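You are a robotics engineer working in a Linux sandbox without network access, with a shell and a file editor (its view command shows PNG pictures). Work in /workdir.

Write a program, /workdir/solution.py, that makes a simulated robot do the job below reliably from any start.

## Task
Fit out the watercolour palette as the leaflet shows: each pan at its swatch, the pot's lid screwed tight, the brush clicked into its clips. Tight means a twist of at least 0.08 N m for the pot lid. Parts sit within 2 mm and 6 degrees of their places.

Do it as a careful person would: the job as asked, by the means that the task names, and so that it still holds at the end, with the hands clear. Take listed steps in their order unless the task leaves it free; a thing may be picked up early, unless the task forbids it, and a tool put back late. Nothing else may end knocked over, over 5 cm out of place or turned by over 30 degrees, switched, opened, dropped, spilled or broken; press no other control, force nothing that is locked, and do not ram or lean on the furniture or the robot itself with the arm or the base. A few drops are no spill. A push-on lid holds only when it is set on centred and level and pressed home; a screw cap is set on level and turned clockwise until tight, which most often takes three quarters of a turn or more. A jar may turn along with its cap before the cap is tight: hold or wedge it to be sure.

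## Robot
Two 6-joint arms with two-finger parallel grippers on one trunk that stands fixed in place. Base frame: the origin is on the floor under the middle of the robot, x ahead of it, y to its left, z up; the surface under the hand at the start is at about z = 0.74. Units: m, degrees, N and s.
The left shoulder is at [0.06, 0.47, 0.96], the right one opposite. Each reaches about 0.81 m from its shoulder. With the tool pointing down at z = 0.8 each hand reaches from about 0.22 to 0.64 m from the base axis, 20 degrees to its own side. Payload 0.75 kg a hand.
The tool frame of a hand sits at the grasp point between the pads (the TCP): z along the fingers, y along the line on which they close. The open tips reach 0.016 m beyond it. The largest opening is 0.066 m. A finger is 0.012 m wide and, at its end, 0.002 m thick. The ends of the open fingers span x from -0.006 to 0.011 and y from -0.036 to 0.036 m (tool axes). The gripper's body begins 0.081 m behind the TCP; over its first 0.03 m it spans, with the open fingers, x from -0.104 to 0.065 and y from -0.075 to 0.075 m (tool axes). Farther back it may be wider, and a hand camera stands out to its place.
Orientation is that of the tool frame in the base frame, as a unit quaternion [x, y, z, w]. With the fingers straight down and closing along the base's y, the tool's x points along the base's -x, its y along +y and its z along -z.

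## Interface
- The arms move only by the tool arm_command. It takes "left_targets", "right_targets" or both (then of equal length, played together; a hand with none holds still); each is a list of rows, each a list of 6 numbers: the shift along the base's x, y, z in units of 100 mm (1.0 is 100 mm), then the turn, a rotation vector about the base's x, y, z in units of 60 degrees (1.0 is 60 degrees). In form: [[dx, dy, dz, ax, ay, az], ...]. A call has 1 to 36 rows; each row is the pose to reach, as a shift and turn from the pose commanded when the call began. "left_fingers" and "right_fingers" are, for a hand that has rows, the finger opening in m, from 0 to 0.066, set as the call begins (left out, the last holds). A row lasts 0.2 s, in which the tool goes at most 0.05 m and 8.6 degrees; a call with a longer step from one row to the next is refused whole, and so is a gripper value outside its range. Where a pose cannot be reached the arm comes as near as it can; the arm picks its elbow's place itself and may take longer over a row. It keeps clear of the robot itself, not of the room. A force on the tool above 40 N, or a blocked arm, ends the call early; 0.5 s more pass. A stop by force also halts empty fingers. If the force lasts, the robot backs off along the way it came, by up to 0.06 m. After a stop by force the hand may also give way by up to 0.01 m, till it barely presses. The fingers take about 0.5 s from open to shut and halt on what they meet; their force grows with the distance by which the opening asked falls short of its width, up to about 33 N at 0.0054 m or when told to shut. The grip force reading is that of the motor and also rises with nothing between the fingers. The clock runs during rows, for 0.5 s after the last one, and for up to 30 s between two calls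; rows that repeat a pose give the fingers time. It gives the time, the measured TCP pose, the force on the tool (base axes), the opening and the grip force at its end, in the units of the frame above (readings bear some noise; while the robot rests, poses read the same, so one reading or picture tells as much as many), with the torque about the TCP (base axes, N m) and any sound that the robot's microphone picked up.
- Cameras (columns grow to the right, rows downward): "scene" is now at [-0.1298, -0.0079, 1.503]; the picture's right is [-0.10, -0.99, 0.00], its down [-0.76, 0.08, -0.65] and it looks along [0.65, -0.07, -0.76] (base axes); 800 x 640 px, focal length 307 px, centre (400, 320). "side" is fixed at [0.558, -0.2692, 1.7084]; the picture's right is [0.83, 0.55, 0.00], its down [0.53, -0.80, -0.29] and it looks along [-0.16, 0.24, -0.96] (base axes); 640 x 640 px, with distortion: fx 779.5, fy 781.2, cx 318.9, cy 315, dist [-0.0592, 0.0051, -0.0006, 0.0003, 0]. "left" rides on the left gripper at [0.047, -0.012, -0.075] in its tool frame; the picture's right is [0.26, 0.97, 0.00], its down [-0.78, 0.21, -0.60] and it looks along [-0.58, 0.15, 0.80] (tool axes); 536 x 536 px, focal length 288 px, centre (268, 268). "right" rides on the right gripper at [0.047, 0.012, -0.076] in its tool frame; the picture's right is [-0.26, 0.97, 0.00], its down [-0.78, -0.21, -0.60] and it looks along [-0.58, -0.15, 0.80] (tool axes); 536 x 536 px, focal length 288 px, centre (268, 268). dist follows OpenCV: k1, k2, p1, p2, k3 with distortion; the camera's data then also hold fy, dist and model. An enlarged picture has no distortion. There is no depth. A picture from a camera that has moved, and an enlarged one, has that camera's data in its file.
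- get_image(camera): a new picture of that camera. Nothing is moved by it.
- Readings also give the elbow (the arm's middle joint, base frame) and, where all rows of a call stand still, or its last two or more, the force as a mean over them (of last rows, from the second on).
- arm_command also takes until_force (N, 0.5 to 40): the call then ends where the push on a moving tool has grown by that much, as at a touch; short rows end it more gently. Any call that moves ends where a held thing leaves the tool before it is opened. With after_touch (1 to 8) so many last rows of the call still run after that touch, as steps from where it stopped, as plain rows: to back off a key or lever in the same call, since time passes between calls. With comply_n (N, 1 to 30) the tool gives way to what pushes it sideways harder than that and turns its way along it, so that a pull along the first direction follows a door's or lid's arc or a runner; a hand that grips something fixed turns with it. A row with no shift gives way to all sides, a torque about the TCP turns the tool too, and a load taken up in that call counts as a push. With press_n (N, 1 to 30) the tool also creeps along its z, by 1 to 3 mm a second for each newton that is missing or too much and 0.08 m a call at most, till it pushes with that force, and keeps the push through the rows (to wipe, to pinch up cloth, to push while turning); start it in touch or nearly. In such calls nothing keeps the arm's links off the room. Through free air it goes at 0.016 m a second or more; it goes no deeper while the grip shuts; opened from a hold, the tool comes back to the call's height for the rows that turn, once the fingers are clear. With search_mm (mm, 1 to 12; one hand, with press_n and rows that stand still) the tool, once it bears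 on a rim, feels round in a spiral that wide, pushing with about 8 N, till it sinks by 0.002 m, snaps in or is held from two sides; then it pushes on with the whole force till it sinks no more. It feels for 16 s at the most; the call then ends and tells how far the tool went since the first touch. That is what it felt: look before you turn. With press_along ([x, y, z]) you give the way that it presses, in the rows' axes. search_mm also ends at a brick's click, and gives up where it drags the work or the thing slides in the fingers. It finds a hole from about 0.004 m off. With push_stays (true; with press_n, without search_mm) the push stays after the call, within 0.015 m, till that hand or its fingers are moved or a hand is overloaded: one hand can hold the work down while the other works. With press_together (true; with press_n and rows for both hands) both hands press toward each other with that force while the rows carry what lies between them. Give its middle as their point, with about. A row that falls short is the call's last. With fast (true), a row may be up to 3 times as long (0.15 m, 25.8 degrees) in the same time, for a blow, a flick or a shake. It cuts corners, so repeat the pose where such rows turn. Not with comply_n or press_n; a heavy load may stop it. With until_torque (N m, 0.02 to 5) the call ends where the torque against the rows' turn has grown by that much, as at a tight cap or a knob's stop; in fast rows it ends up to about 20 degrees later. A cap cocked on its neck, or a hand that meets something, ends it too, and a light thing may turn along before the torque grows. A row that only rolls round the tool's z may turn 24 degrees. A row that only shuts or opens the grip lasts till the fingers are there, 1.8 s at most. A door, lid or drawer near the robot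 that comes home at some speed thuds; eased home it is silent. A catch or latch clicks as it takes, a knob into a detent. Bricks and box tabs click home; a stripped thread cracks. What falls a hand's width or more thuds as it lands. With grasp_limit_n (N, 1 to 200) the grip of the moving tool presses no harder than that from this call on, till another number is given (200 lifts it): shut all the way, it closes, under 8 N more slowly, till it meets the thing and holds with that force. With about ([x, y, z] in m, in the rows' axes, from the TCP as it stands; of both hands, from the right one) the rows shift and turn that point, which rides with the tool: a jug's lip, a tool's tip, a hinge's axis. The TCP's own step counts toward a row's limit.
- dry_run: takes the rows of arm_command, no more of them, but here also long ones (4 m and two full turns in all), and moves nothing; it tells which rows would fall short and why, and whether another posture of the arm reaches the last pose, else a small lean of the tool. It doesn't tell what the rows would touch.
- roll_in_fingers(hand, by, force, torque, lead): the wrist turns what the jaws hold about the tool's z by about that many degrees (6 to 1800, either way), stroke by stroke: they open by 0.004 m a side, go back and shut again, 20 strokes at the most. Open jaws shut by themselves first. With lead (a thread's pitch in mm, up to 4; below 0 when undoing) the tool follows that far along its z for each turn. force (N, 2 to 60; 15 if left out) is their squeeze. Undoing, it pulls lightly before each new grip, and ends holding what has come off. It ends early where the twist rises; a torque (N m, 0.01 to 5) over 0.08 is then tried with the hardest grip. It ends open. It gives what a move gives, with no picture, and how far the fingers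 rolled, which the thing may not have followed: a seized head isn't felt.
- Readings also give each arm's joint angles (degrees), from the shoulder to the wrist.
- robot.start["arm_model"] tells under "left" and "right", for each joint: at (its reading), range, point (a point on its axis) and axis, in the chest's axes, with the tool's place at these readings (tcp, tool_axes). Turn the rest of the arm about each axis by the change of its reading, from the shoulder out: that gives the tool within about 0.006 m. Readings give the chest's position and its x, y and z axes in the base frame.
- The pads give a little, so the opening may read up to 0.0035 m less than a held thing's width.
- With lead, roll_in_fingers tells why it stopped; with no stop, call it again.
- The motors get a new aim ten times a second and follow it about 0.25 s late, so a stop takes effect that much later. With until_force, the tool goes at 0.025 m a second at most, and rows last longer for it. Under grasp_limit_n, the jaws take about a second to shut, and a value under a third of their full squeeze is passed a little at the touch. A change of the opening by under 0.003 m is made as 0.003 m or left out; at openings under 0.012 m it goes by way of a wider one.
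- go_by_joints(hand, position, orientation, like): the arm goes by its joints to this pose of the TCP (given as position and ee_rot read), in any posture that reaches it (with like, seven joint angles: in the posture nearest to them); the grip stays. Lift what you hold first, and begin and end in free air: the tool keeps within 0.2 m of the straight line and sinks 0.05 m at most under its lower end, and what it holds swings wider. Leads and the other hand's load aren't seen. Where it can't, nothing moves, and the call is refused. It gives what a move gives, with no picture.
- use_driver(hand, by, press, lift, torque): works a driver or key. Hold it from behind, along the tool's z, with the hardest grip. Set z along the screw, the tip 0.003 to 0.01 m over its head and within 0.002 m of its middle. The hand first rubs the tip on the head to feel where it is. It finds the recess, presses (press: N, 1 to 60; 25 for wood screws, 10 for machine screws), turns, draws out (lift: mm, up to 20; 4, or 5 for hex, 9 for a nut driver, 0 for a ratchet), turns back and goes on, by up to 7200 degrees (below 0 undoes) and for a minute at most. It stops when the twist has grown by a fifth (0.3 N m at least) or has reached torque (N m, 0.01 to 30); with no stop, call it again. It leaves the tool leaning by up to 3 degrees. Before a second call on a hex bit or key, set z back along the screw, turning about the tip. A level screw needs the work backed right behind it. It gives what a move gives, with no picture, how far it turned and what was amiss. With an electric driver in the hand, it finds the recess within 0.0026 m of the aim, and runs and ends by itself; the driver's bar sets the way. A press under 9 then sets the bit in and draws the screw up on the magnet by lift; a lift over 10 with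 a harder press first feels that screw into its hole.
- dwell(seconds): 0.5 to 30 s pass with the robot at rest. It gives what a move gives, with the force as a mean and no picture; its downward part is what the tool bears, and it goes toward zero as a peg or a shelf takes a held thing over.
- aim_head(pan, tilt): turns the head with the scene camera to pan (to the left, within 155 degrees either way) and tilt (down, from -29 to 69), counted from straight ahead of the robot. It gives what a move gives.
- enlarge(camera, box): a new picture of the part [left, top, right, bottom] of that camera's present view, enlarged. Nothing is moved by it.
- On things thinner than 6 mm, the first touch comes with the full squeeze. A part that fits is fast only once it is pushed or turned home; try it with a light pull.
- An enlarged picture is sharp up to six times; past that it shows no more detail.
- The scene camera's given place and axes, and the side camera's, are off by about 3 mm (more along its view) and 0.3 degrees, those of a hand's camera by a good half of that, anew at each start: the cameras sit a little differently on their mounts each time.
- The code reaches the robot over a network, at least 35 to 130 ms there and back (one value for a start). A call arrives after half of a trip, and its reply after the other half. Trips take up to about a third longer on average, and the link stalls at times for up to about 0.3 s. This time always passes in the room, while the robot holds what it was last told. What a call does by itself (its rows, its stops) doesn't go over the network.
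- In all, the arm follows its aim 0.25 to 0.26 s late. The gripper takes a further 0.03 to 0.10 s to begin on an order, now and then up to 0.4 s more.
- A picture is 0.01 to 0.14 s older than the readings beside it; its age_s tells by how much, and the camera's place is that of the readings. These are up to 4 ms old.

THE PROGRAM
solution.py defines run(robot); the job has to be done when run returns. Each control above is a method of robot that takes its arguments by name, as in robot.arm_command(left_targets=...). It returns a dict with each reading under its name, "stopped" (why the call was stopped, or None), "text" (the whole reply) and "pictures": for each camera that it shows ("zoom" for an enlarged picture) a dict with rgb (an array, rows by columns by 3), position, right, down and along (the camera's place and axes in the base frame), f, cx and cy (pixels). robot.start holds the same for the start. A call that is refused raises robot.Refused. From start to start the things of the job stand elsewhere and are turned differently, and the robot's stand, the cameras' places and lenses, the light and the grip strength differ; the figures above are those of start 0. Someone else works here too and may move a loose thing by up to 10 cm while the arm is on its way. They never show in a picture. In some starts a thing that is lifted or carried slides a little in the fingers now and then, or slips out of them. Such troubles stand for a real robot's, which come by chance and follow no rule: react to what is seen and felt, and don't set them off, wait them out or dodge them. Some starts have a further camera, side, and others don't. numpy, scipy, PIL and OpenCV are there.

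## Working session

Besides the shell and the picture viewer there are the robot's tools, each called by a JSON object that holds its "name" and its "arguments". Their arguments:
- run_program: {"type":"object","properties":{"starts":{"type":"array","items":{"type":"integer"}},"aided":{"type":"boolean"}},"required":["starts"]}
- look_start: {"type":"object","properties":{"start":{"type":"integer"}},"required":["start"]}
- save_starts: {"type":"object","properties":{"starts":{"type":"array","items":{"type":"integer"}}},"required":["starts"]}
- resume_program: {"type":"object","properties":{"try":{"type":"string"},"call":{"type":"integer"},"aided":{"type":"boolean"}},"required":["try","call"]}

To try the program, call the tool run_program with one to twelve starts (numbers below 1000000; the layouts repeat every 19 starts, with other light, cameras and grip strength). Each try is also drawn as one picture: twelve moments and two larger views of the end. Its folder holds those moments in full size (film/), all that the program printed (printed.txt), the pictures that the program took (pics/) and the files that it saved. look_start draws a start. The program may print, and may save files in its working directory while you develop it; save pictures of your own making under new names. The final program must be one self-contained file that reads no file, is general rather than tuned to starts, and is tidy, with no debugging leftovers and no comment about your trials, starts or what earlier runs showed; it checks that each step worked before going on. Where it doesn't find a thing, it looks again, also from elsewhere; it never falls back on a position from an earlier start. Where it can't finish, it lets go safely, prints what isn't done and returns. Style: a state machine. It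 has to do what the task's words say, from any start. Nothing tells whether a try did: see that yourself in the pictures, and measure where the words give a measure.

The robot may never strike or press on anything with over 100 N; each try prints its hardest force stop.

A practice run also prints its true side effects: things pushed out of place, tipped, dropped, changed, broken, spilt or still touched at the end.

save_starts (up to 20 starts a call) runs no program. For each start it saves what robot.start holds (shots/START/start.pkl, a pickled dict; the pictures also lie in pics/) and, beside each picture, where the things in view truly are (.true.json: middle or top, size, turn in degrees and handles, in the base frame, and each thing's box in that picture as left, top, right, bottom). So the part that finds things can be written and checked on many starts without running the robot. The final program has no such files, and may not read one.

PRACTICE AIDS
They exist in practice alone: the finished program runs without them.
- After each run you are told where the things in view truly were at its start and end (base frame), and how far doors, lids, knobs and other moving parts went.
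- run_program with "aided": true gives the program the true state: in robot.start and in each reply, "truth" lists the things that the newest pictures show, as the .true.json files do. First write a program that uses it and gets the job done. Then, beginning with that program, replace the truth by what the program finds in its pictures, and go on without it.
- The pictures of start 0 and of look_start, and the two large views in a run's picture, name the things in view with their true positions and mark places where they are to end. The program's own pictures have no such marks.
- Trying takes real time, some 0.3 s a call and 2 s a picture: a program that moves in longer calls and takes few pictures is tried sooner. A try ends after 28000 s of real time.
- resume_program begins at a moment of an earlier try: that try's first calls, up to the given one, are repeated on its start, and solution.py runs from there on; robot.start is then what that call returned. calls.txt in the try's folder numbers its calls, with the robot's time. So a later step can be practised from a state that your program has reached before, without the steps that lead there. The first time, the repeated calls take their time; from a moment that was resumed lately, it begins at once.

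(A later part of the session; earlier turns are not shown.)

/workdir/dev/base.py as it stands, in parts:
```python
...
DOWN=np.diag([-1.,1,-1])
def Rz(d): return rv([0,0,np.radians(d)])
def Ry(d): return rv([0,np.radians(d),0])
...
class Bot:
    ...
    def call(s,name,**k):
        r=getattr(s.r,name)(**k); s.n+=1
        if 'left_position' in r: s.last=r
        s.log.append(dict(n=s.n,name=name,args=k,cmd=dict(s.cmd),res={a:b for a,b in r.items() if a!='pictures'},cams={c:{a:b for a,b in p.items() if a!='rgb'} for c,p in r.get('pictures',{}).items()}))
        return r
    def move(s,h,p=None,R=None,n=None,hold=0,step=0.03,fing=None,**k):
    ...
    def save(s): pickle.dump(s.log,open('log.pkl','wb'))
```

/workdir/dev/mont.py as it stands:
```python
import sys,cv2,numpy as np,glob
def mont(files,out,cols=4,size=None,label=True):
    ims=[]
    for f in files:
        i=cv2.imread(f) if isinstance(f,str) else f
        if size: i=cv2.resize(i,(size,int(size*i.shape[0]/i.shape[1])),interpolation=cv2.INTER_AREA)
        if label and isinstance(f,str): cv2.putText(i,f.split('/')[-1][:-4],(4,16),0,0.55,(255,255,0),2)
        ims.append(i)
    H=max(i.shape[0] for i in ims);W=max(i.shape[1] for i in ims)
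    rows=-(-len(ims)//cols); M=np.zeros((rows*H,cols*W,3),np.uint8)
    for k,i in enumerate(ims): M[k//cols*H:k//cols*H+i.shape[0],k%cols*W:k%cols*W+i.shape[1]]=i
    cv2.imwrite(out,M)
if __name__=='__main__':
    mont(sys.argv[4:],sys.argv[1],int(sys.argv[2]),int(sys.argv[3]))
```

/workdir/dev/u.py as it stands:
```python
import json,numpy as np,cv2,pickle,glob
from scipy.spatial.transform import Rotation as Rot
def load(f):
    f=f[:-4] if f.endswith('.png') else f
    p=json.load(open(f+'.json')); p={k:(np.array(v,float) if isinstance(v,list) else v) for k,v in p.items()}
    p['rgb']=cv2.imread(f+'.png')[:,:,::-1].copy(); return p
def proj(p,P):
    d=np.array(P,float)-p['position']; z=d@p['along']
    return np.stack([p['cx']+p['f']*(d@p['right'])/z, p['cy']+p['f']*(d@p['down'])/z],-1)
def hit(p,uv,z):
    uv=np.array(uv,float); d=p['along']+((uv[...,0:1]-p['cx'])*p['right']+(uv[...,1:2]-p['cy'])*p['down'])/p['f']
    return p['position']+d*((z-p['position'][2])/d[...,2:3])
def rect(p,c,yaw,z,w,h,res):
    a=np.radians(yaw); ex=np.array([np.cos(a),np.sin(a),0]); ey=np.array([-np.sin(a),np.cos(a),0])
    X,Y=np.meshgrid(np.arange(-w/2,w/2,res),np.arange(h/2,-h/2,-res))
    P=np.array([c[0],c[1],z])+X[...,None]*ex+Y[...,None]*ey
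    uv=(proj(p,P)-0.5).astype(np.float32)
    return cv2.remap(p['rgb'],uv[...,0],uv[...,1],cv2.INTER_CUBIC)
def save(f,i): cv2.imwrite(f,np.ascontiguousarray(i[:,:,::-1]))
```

```bash
cd /workdir/dev; cat > cal.py <<'E'
from u import *
from scipy.optimize import least_squares
from scipy.ndimage import gaussian_filter1d
def rv(v): return Rot.from_rotvec(v).as_matrix()
def T_(R,p):
    T=np.eye(4);T[:3,:3]=R;T[:3,3]=p;return T
def camT(p): return T_(Rot.from_matrix(np.stack([p['right'],p['down'],p['along']],1)).as_matrix(),p['position'])
def pj(p,T,P):
    Q=P@T[:3,:3].T+T[:3,3]; return Q[:,:2]/Q[:,2:]*p['f']+[p['cx'],p['cy']],Q[:,2]
def seg(a,b,n,m=0.12):
    t=np.linspace(m,1-m,n)[:,None];a=np.array(a,float);b=np.array(b,float)
    return a+(b-a)*t,np.tile((b-a)/np.linalg.norm(b-a),(n,1))
def measure(p,T,P,D,S,r):
    """S: +1 brighter on the left of the direction D (seen from the camera), -1 darker, 0 any"""
    uv,z=pj(p,T,P);u2,_=pj(p,T,P+D*1e-4);t=u2-uv;t/=np.linalg.norm(t,axis=1)[:,None];n=np.stack([t[:,1],-t[:,0]],1)
    s=np.arange(-r-2,r+2.01,.5)
    if 'f32' not in p:p['f32']=p['rgb'].astype(np.float32)
    pr=0
    for o in(-1,0,1):
        X=(uv[:,None]+n[:,None]*s[None,:,None]+t[:,None]*o-.5).astype(np.float32)
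        pr=pr+cv2.remap(p['f32'],X[...,0],X[...,1],cv2.INTER_LINEAR)/3
    g=gaussian_filter1d(pr,1.5,axis=1,order=1)*2
    m=np.linalg.norm(g,axis=2)*np.where((S[:,None]==0)|(np.sign(g.sum(2))==S[:,None]),1,0)
    w=m*np.exp(-.5*(s/r/1.0)**2);w[:,:4]=0;w[:,-4:]=0
    w[:,1:-1]*=(m[:,1:-1]>=m[:,2:])&(m[:,1:-1]>=m[:,:-2])
    k=np.clip(w.argmax(1),1,len(s)-2);i=np.arange(len(k));a,b,c=m[i,k-1],m[i,k],m[i,k+1]
    d=s[k]+.5*np.clip(.5*(a-c)/np.minimum(a-2*b+c,-1e-6),-1,1)
    H,W=p['rgb'].shape[:2]
    ok=(z>0.02)&(uv[:,0]>r+2)&(uv[:,0]<W-r-2)&(uv[:,1]>r+2)&(uv[:,1]<H-r-2)&(w[i,k]>8)
    return uv+n*d[:,None],n,ok
def upd(T,x): return T@T_(rv(x[:3]),x[3:])
def draw(p,T,P,sc=2,ok=None):
    i=cv2.resize(p['rgb'],None,fx=sc,fy=sc,interpolation=cv2.INTER_CUBIC);uv,z=pj(p,T,P)
    for k,((u,v),zz) in enumerate(zip(uv,z)):
        if zz>0 and abs(u)<2000 and abs(v)<2000:cv2.circle(i,(int(u*sc*16-8),int(v*sc*16-8)),18,(0,255,0) if ok is None or ok[k] else (255,0,255),-1,cv2.LINE_AA,4)
    return i
E
cat > g2.py <<'E'
from cal import *
np.set_printoptions(precision=2,suppress=True,linewidth=200)
par=dict(cx0=-114.5,cx1=114.5,cy0=24,cy1=104.3,cz=0.2,sw=11.5,sx=0,sp=28,sy=28.8,pw=12.4,py0=-20.4,py1=16.4,pd=3.5,dx0=-101,dx1=1,dy0=-75,dy1=-33,dd=3.5,ox=75,oy=-58,orad=21.3,step=-82,low=3.5,h=10,y1=110,y0=-110)
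def model(q,cam):
    E=[]
    def add(a,b,n,s,name): P,D=seg(a,b,n);E.append((P/1000,D,np.full(n,s),[name]*n))
    def poly(pts,ns,s,name,wall=None):
        for k in range(len(pts)):
            a,b=np.array(pts[k],float),np.array(pts[(k+1)%len(pts)],float)
            if wall is not None:
                d=b-a;nn=np.array([-d[1],d[0],0]);nn/=np.linalg.norm(nn);v=cam*1000-(a+b)/2
                if nn@v/np.linalg.norm(v)<.15:continue
                add(a-[0,0,wall],b-[0,0,wall],ns[k%len(ns)],1,name+'floor')
            add(a,b,ns[k%len(ns)],s,name)
    def rect(x0,x1,y0,y1,z):return[(x0,y0,z),(x1,y0,z),(x1,y1,z),(x0,y1,z)]
    poly(rect(q['cx0'],q['cx1'],q['cy0'],q['cy1'],q['cz']),[60,25],1,'card')
    for k in range(8):
        x=(k-3.5)*q['sp']+q['sx'];r=rect(x-q['sw'],x+q['sw'],q['sy'],60,q['cz'])
        add(r[3],r[0],10,-1,'sw');add(r[0],r[1],8,-1,'sw');add(r[1],r[2],10,-1,'sw')
        x=(k-3.5)*28;poly(rect(x-q['pw'],x+q['pw'],q['py0'],q['py1'],0),[8,10],-1,'pan',q['pd'])
    poly(rect(q['dx0'],q['dx1'],q['dy0'],q['dy1'],0),[25,12],-1,'dish',q['dd'])
    R=q['orad']/np.cos(np.pi/12)
    poly([(q['ox']+R*np.cos(a),q['oy']+R*np.sin(a),0) for a in np.arange(12)*np.pi/6],[4],-1,'pot',q['dd'])
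    add((120,q['step'],0),(120,q['y1'],0),30,0,'out');add((-120,q['step'],0),(-120,q['y1'],0),30,0,'out');add((-120,q['y1'],0),(120,q['y1'],0),30,0,'out')
    l=-q['low']
    add((-120,q['y0'],l),(120,q['y0'],l),30,0,'low');add((120,q['y0'],l),(120,q['step'],l),8,0,'low');add((-120,q['y0'],l),(-120,q['step'],l),8,0,'low')
    if cam[1]<-.11:
        add((-120,q['step'],0),(120,q['step'],0),30,1,'step');add((-120,q['step'],l),(120,q['step'],l),30,-1,'stepf');add((-120,q['y0'],-q['h']),(120,q['y0'],-q['h']),30,1,'foot')
    return [np.concatenate([e[i] for e in E]) for i in range(4)]
def fit(p,T,rs):
    cam=np.linalg.inv(T)[:3,3];P,D,S,N=model(par,cam)
    for r in rs:
        keep=np.isin(N,['card','sw','out']) if r>3 else np.ones(len(N),bool)
        m,n,ok=measure(p,T,P,D,S,r);ok&=keep
        f=lambda x:((pj(p,upd(T,x),P[ok])[0]-m[ok])*n[ok]).sum(1)
        x=least_squares(f,np.zeros(6),loss='cauchy',f_scale=r/5,x_scale=.01).x;res=f(x);T=upd(T,x)
    return T,ok,res
if __name__=='__main__':
    ps=[load('../runs/002_start0/pics/'+f) for f in('011_zoom','008_zoom')]+[load('../runs/003_start0/pics/'+f) for f in('003_right','006_right','008_right','010_right','013_right','017_right','020_right','138_right')]
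    Ts=[];ims=[]
    for k,p in enumerate(ps):
        W=T_(rv([0,0,-np.pi/2]),[.425,-.052,.750]) if k<7 else T_(rv([0,0,np.radians(-91)]),[.427,-.044,.750])
        T0=np.linalg.inv(camT(p))@W;best=None
        rng=np.random.default_rng(0)
        for t in range(1 if k<2 else 25):
            Tc=T_(rv(rng.normal(0,.03,3)*(t>0)),rng.normal(0,.004,3)*(t>0))@T0
            T,ok,res=fit(p,Tc,[16,12,8,5,3,2]);sc=(abs(res)<.7).sum()
            if best is None or sc>best[0]:best=(sc,T,ok,res)
        sc,T,ok,res=best;Ts.append(T)
        true=W@np.linalg.inv(T);E=true@np.linalg.inv(camT(p))
        print(k,sc,ok.sum(),np.median(abs(res)),'cam dp',(true[:3,3]-p['position'])*1000,'drot',np.degrees(Rot.from_matrix(E[:3,:3]).as_rotvec()))
    pickle.dump((ps,Ts),open('g2.pkl','wb'))
    from mont import mont
    mont([draw(p,T,model(par,np.linalg.inv(T)[:3,3])[0],1)[:,:,::-1].copy() for p,T in zip(ps,Ts)][2:],'../v/a.png',4,440)
E
time python3 g2.py
```

```text
0 796 904 0.1594355046359789 cam dp [11.68  0.91 -7.49] drot [0.05 0.82 0.08]
1 622 827 0.17607999901207153 cam dp [-1.16  0.56 -3.36] drot [ 0.05  0.14 -0.07]
2 670 737 0.2519374513358144 cam dp [-0.03  2.63 -8.1 ] drot [-1.28 -1.74  3.57]
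3 525 585 0.2585553853357864 cam dp [ 0.18  1.52 -7.87] drot [-1.2  -1.65  3.8 ]
4 595 742 0.15752202648310293 cam dp [-0.24  4.46 -5.98] drot [-1.   -1.83  3.99]
5 443 529 0.12940489210485223 cam dp [-0.9   4.15 -6.87] drot [-1.   -2.    3.81]
6 300 361 0.12171447148178699 cam dp [-3.12 -6.67 -6.67] drot [-1.03 -2.83  4.62]
7 667 806 0.2303163912516689 cam dp [ 1.5   1.57 -6.69] drot [-0.98 -1.65  4.25]
8 562 691 0.24838332164520802 cam dp [-0.15 -1.05 -8.82] drot [-0.85 -1.74  4.24]
9 398 453 0.30134297861992776 cam dp [ 0.45 -0.35 -7.43] drot [-0.88 -1.56  3.99]
real	0m17.045s
user	0m16.550s
sys	0m0.569s
```

View /workdir/v/a.png

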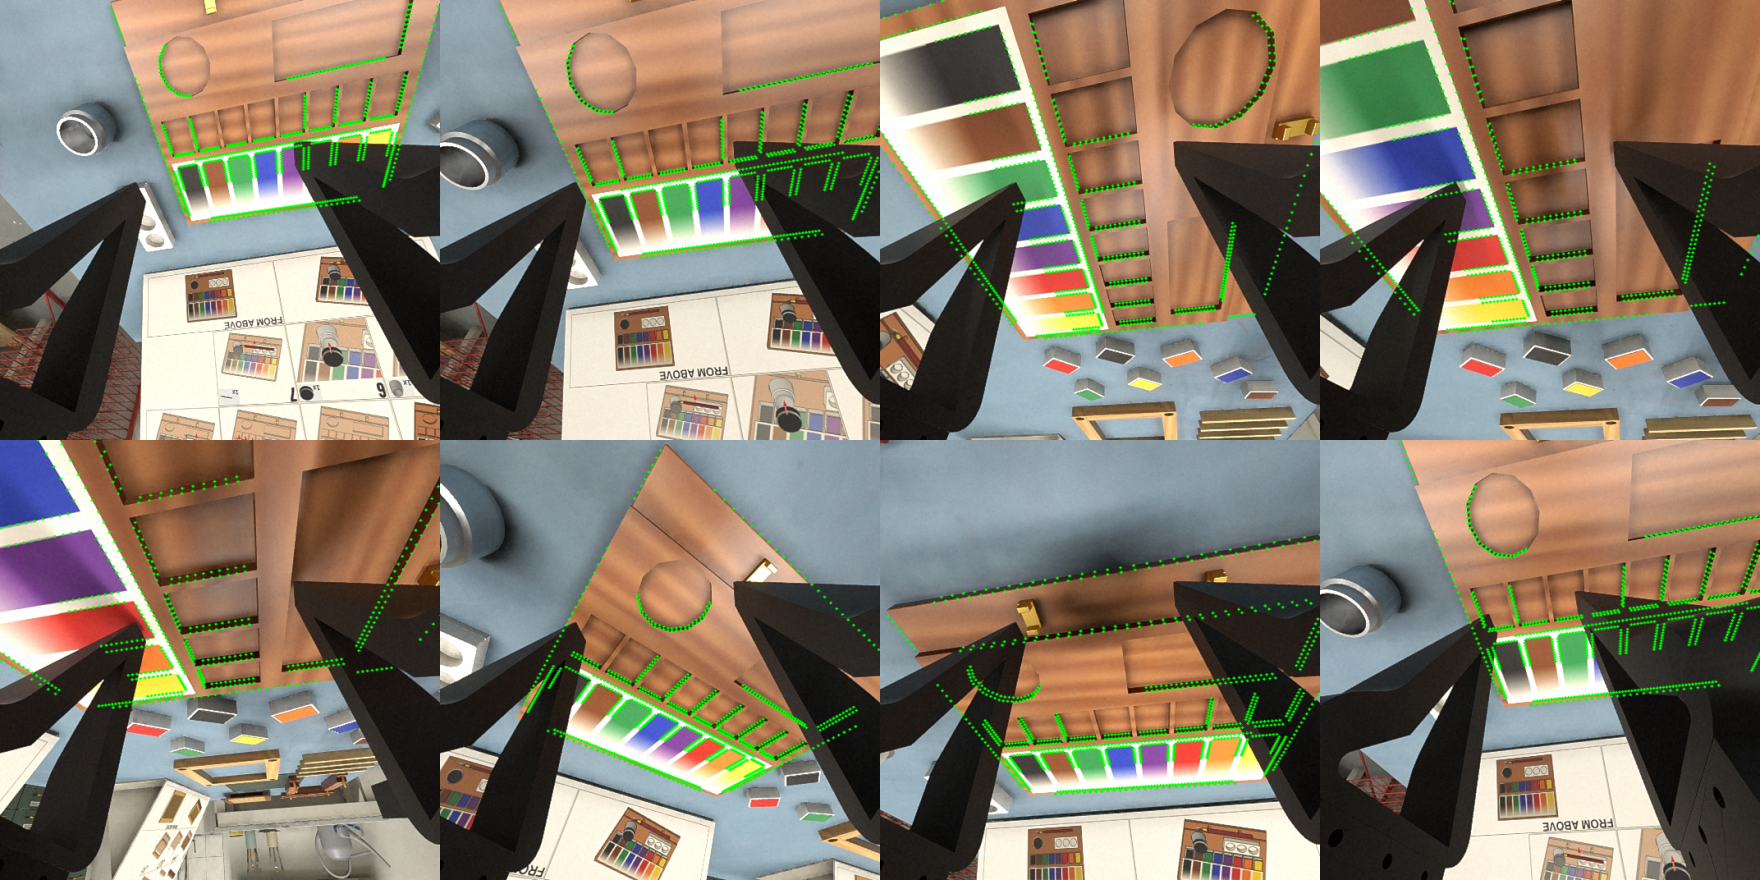

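```bash
cd /workdir/dev; cat > g3.py <<'E'
from g2 import *
ps,Ts=pickle.load(open('g2.pkl','rb'))
keys=[k for k in par if k not in('y1',)]
for it in range(3):
    cams=[np.linalg.inv(T)[:3,3] for T in Ts];obs=[]
    for p,T,c in zip(ps,Ts,cams):
        P,D,S,N=model(par,c);m,n,ok=measure(p,T,P,D,S,2.5 if it==0 else 1.5)
        # keep out the fingers
        if p['f']<300:
            dark=cv2.dilate(cv2.morphologyEx((p['rgb'].max(2)<60).astype(np.uint8),cv2.MORPH_OPEN,np.ones((13,13))),np.ones((9,9)))
            ij=np.clip(m.astype(int),0,535);ok&=dark[ij[:,1],ij[:,0]]==0
        obs.append((m,n,ok,S,N))
    base=dict(par)
    # the model is linear in its parameters
    P0=[model(base,c)[0] for c in cams];dP=[np.stack([model({**base,k:base[k]+1e-4},c)[0]-P for k in keys],-1)/1e-4 for c,P in zip(cams,P0)]
    nk=len(keys)
    def f(x):
        r=[]
        for j,(p,T,o) in enumerate(zip(ps,Ts,obs)):
            m,n,ok,S,N=o;y=x[nk+7*j:nk+7*j+7]
            r.append((((pj(p,upd(T,y[:6]),(P0[j]+dP[j]@x[:nk])[ok])[0]-m[ok])*n[ok]).sum(1)+y[6]*(S*np.isin(N,['card','sw']))[ok]))
        return np.concatenate(r)
    s=least_squares(f,np.zeros(nk+7*len(ps)),loss='cauchy',f_scale=.3,x_scale='jac',max_nfev=30);x=s.x
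    for k,v in zip(keys,x):par[k]=base[k]+v
    Ts=[upd(T,x[nk+7*j:nk+7*j+6]) for j,T in enumerate(Ts)]
    print({k:round(float(v),2) for k,v in par.items()},np.median(abs(s.fun)),x[nk+6::7])
E
time python3 g3.py
```

```text
{'cx0': -113.9, 'cx1': 113.95, 'cy0': 24.01, 'cy1': 103.93, 'cz': 0.4, 'sw': 11.5, 'sx': 0.04, 'sp': 27.98, 'sy': 28.65, 'pw': 12.32, 'py0': -20.33, 'py1': 16.39, 'pd': 4.75, 'dx0': -100.99, 'dx1': 12.19, 'dy0': -74.99, 'dy1': -32.97, 'dd': 4.77, 'ox': 74.98, 'oy': -57.96, 'orad': 21.38, 'step': -81.8, 'low': 5.32, 'h': -1152425.8, 'y1': 110.0, 'y0': -109.49} 0.07376320078976167 [-0.07 -0.13 -0.3  -0.28 -0.2  -0.18 -0.23 -0.33 -0.36 -0.3 ]
{'cx0': -113.91, 'cx1': 113.95, 'cy0': 24.0, 'cy1': 103.93, 'cz': 0.38, 'sw': 11.5, 'sx': 0.04, 'sp': 27.98, 'sy': 28.65, 'pw': 12.31, 'py0': -20.33, 'py1': 16.37, 'pd': 4.76, 'dx0': -100.97, 'dx1': -1412.26, 'dy0': -74.95, 'dy1': -33.0, 'dd': 4.77, 'ox': 74.98, 'oy': -57.97, 'orad': 21.37, 'step': -81.84, 'low': 5.43, 'h': -1217087.48, 'y1': 110.0, 'y0': -109.45} 0.07315958527205335 [-0.06 -0.13 -0.31 -0.28 -0.2  -0.17 -0.22 -0.33 -0.35 -0.31]
{'cx0': -113.9, 'cx1': 113.96, 'cy0': 24.01, 'cy1': 103.93, 'cz': 0.38, 'sw': 11.5, 'sx': 0.04, 'sp': 27.98, 'sy': 28.65, 'pw': 12.31, 'py0': -20.33, 'py1': 16.37, 'pd': 4.76, 'dx0': -100.86, 'dx1': -1238.28, 'dy0': 702.37, 'dy1': 498.01, 'dd': 4.77, 'ox': 74.98, 'oy': -57.97, 'orad': 21.38, 'step': -81.82, 'low': 5.41, 'h': -1217160.7, 'y1': 110.0, 'y0': -109.45} 0.07285567748270252 [-0.06 -0.12 -0.3  -0.28 -0.2  -0.17 -0.23 -0.33 -0.35 -0.31]
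real	0m21.879s
user	0m36.994s
sys	0m0.204s
```

```bash
cd /workdir; cat > dev/e2.py <<'E'
def proj(p,P):
    d=np.array(P,float)-p['position']; z=d@p['along']
    return np.stack([p['cx']+p['f']*(d@p['right'])/z, p['cy']+p['f']*(d@p['down'])/z],-1)
def run(robot):
    b=Bot(robot)
    try:
        tr={}
        for t in robot.start['truth']: tr.setdefault(t['name'],[]).append(t)
        b.move('left',[0.3,0.47,1.0],DOWN); b.move('right',[0.3,-0.47,1.0],DOWN)
        r=b.call('aim_head',pan=-4,tilt=55)
        print(r['text'][-100:],list(r['pictures']))
        p=r['pictures'].get('scene') or b.call('get_image',camera='scene')['pictures']['scene']
        uv=proj(p,[[x,y,.75] for x in(.19,.68) for y in(-.5,.38)])
        lo,hi=uv.min(0),uv.max(0); w=int((hi[0]-lo[0])/2/5+1)*5; h=w*4//5; v=int((lo[1]+hi[1]-h)/2); print(lo,hi,w,h)
        for k in range(2): b.call('enlarge',camera='scene',box=[int(lo[0])+k*w,v,int(lo[0])+(k+1)*w,v+h])
        c=np.array(tr['watercolour palette'][0]['centre'])
        for hd,sg in(('left',1),('right',-1)):
            for p,yaw,t in [([0.26,sg*0.15,0.95],-sg*90,0),([0.36,c[1]*.5+sg*0.12,0.92],-sg*45,0),([0.40,c[1]*.3+sg*0.09,0.83],-sg*90,-20),([0.32,c[1]*.3+sg*0.05,0.84],0,0)]:
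                r=b.move(hd,p,Rz(yaw)@DOWN@Ry(t),hold=1)
                b.call('get_image',camera=hd)
            if hd=='left':
                t=min(tr['paint pan'],key=lambda t:np.hypot(t['centre'][0]-.35,t['centre'][1]-.2))
                L=[(t,(t['yaw']+90)%180-90)]
            else: L=[(tr[n][0],(tr[n][0]['yaw']+90+off)%180-90-off) for n,off in(('water pot',0),('pot lid',0),('mixing dish',0),('travel brush',0))]
            for t,yaw in L:
                b.move(hd,b.cmd[hd][0]*[1,1,0]+[0,0,.86])
                b.move(hd,[*t['centre'][:2],.86],Rz(yaw)@DOWN)
                b.move(hd,[*t['centre'][:2],t['foot_top_z'][1]+.05],hold=1)
                b.call('get_image',camera=hd)
            b.move(hd,b.cmd[hd][0]*[1,1,0]+[0,0,.95])
            b.move(hd,[0.3,sg*0.47,1.0],DOWN)
    finally: b.save()
E
cat dev/base.py dev/e2.py > solution.py
```

```text
(no output)
```

{"name": "run_program", "arguments": {"starts": [0,8,11], "aided": true}}

```text
start 0: the program ran to its end; ended at 58 s after 46 calls; force stops 0; side effects: none; picture: runs/004_start0/film.png
truly, at the start (base frame, m): watercolour palette middle [0.425, -0.052, 0.748], turned -90.0 degrees; paint pan middle [0.427, 0.194, 0.747], turned -132.0 degrees; paint pan middle [0.382, 0.134, 0.747], turned -66.0 degrees; paint pan middle [0.515, 0.13, 0.747], turned 42.0 degrees; paint pan middle [0.24, 0.167, 0.747], turned -173.0 degrees; paint pan middle [0.324, 0.186, 0.747], turned 129.0 degrees; paint pan middle [0.503, 0.217, 0.747], turned -152.0 degrees; paint pan middle [0.281, 0.253, 0.747], turned -100.0 degrees; paint pan middle [0.452, 0.117, 0.747], turned 52.0 degrees; mixing dish middle [0.52, -0.226, 0.748], turned 1.0 degrees; water pot middle [0.397,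 -0.234, 0.759], turned -22.0 degrees; pot lid middle [0.31, -0.332, 0.746], turned 164.0 degrees; travel brush middle [0.239, -0.191, 0.752], turned -101.0 degrees; brush rest middle [0.24, -0.187, 0.746], turned -101.0 degrees; mould rib middle [0.282, 0.355, 0.747], turned -90.0 degrees; mould rib middle [0.282, 0.4, 0.747], turned -90.0 degrees
truly, at the end (base frame, m): watercolour palette middle [0.425, -0.052, 0.748], turned -90.0 degrees; paint pan middle [0.427, 0.194, 0.747], turned -132.0 degrees; paint pan middle [0.382, 0.134, 0.747], turned -66.0 degrees; paint pan middle [0.515, 0.13, 0.747], turned 42.0 degrees; paint pan middle [0.24, 0.167, 0.747], turned -173.0 degrees; paint pan middle [0.324, 0.186, 0.747], turned 129.0 degrees; paint pan middle [0.503, 0.217, 0.747], turned -152.0 degrees; paint pan middle [0.281, 0.253, 0.747], turned -100.0 degrees; paint pan middle [0.452, 0.117, 0.747], turned 52.0 degrees; mixing dish middle [0.52, -0.226, 0.748], turned 1.0 degrees; water pot middle [0.397, -0.234, 0.759], turned -22.0 degrees; pot lid middle [0.31, -0.332, 0.746], turned 164.0 degrees; travel brush middle [0.239, -0.191, 0.752], turned -101.0 degrees; mould rib middle [0.282, 0.49, 0.747], turned -90.0 degrees; mould rib middle [0.282, 0.445, 0.747], turned -90.0 degrees; mould rib middle [0.282, 0.4, 0.747], turned -90.0 degrees
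0.9599]
chest axes: [[1.0, 0.0, 0.0], [0.0, 1.0, 0.0], [0.0, 0.0, 1.0]]
head pan, tilt: [-4.0, 55.1] []
[240.35363573 245.03042766] [576.85999496 391.88217121] 170 136

start 8: the program ran to its end; ended at 57 s after 46 calls; force stops 0; side effects: none; picture: runs/004_start8/film.png
truly, at the start (base frame, m): watercolour palette middle [0.452, -0.154, 0.748], turned 93.0 degrees; paint pan middle [0.484, 0.162, 0.747], turned 127.0 degrees; paint pan middle [0.259, -0.064, 0.747], turned -71.0 degrees; paint pan middle [0.499, 0.027, 0.747], turned 16.0 degrees; paint pan middle [0.269, 0.015, 0.747], turned -85.0 degrees; paint pan middle [0.289, 0.136, 0.747], turned -127.0 degrees; paint pan middle [0.553, 0.027, 0.747], turned -180.0 degrees; paint pan middle [0.218, 0.066, 0.747], turned -94.0 degrees; paint pan middle [0.445, 0.086, 0.747], turned 82.0 degrees; mixing dish middle [0.459, -0.4, 0.748], turned 52.0 degrees; water pot middle [0.341, -0.348, 0.759], turned -122.0 degrees; pot lid middle [0.314, -0.437, 0.746], turned 21.0 degrees; travel brush middle [0.246, -0.298, 0.752], turned -119.0 degrees; brush rest middle [0.249, -0.295, 0.746], turned -119.0 degrees; mould rib middle [0.282, 0.255, 0.747], turned -90.0 degrees; mould rib middle [0.282, 0.3, 0.747], turned -90.0 degrees
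truly, at the end (base frame, m): watercolour palette middle [0.452, -0.154, 0.748], turned 93.0 degrees; paint pan middle [0.484, 0.162, 0.747], turned 127.0 degrees; paint pan middle [0.259, -0.064, 0.747], turned -71.0 degrees; paint pan middle [0.499, 0.027, 0.747], turned 16.0 degrees; paint pan middle [0.269, 0.015, 0.747], turned -85.0 degrees; paint pan middle [0.289, 0.136, 0.747], turned -127.0 degrees; paint pan middle [0.553, 0.027, 0.747], turned -180.0 degrees; paint pan middle [0.218, 0.066, 0.747], turned -94.0 degrees; paint pan middle [0.445, 0.086, 0.747], turned 82.0 degrees; mixing dish middle [0.459, -0.4, 0.748], turned 52.0 degrees; water pot middle [0.379, -0.405, 0.76], turned -120.0 degrees; pot lid middle [0.314, -0.437, 0.746], turned 21.0 degrees; travel brush middle [0.246, -0.298, 0.752], turned -119.0 degrees; labelled side rail middle [0.351, 0.55, 0.759], turned -90.0 degrees; plain side rail middle [0.245, 0.55, 0.757], turned 90.0 degrees; mould rib middle [0.282, 0.39, 0.747], turned -90.0 degrees
0.9601]
chest axes: [[1.0, 0.0, 0.0], [0.0, 1.0, 0.0], [0.0, 0.0, 1.0]]
head pan, tilt: [-4.1, 55.1] []
[219.1286817  235.00787228] [599.94924189 401.37581483] 195 156

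start 11: the program ran to its end; ended at 59 s after 46 calls; force stops 0; side effects: none; picture: runs/004_start11/film.png
truly, at the start (base frame, m): watercolour palette middle [0.467, -0.179, 0.748], turned 3.0 degrees; paint pan middle [0.384, -0.014, 0.747], turned 17.0 degrees; paint pan middle [0.27, -0.061, 0.747], turned 11.0 degrees; paint pan middle [0.585, 0.089, 0.747], turned -4.0 degrees; paint pan middle [0.268, 0.052, 0.747], turned 89.0 degrees; paint pan middle [0.219, 0.162, 0.747], turned -76.0 degrees; paint pan middle [0.534, -0.004, 0.747], turned -125.0 degrees; paint pan middle [0.414, 0.116, 0.747], turned -24.0 degrees; paint pan middle [0.468, 0.033, 0.747], turned 19.0 degrees; mixing dish middle [0.445, -0.398, 0.748], turned 24.0 degrees; water pot middle [0.283, -0.219, 0.759], turned 173.0 degrees; pot lid middle [0.294, -0.372, 0.746], turned 171.0 degrees; travel brush middle [0.233, -0.328, 0.752], turned -93.0 degrees; mould rib middle [0.282, 0.255, 0.747], turned -90.0 degrees; mould rib middle [0.282, 0.3, 0.747], turned -90.0 degrees; brush rest middle [0.234, -0.324, 0.746], turned -93.0 degrees
truly, at the end (base frame, m): watercolour palette middle [0.467, -0.179, 0.748], turned 3.0 degrees; paint pan middle [0.384, -0.014, 0.747], turned 17.0 degrees; paint pan middle [0.27, -0.061, 0.747], turned 11.0 degrees; paint pan middle [0.585, 0.089, 0.747], turned -4.0 degrees; paint pan middle [0.268, 0.052, 0.747], turned 89.0 degrees; paint pan middle [0.219, 0.162, 0.747], turned -76.0 degrees; paint pan middle [0.534, -0.004, 0.747], turned -125.0 degrees; paint pan middle [0.414, 0.116, 0.747], turned -24.0 degrees; paint pan middle [0.468, 0.033, 0.747], turned 19.0 degrees; mixing dish middle [0.445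, -0.398, 0.748], turned 24.0 degrees; water pot middle [0.283, -0.219, 0.759], turned 173.0 degrees; pot lid middle [0.294, -0.372, 0.746], turned 171.0 degrees; travel brush middle [0.233, -0.328, 0.752], turned -93.0 degrees; mould rib middle [0.282, 0.39, 0.747], turned -90.0 degrees; labelled side rail middle [0.351, 0.55, 0.759], turned -90.0 degrees; plain side rail middle [0.245, 0.55, 0.757], turned 90.0 degrees
, 0.96]
chest axes: [[1.0, 0.0, 0.0], [0.0, 1.0, 0.0], [0.0, 0.0, 1.0]]
head pan, tilt: [-4.1, 54.9] []
[228.10127156 240.21756333] [590.09550889 398.29228477] 185 148
```

```bash
cd /workdir; ls runs; cat runs/004_start0/printed.txt; ls runs/004_start0/pics/*.png | tr '\n' ' '; python3 dev/mont.py v/a.png 5 380 $(ls runs/004_start0/pics/*.png | grep -v 000_ | grep -v scene)
```

```text
002_start0
003_start0
004_start0
004_start11
004_start8
0.9599]
chest axes: [[1.0, 0.0, 0.0], [0.0, 1.0, 0.0], [0.0, 0.0, 1.0]]
head pan, tilt: [-4.0, 55.1] []
[240.35363573 245.03042766] [576.85999496 391.88217121] 170 136
runs/004_start0/pics/000_left.png runs/004_start0/pics/000_right.png runs/004_start0/pics/000_scene.png runs/004_start0/pics/000_side.png runs/004_start0/pics/005_scene.png runs/004_start0/pics/006_zoom.png runs/004_start0/pics/007_zoom.png runs/004_start0/pics/009_left.png runs/004_start0/pics/012_left.png runs/004_start0/pics/014_left.png runs/004_start0/pics/017_left.png runs/004_start0/pics/021_left.png runs/004_start0/pics/027_right.png runs/004_start0/pics/029_right.png runs/004_start0/pics/031_right.png runs/004_start0/pics/034_right.png runs/004_start0/pics/038_right.png runs/004_start0/pics/043_right.png runs/004_start0/pics/048_right.png runs/004_start0/pics/053_right.png 
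```

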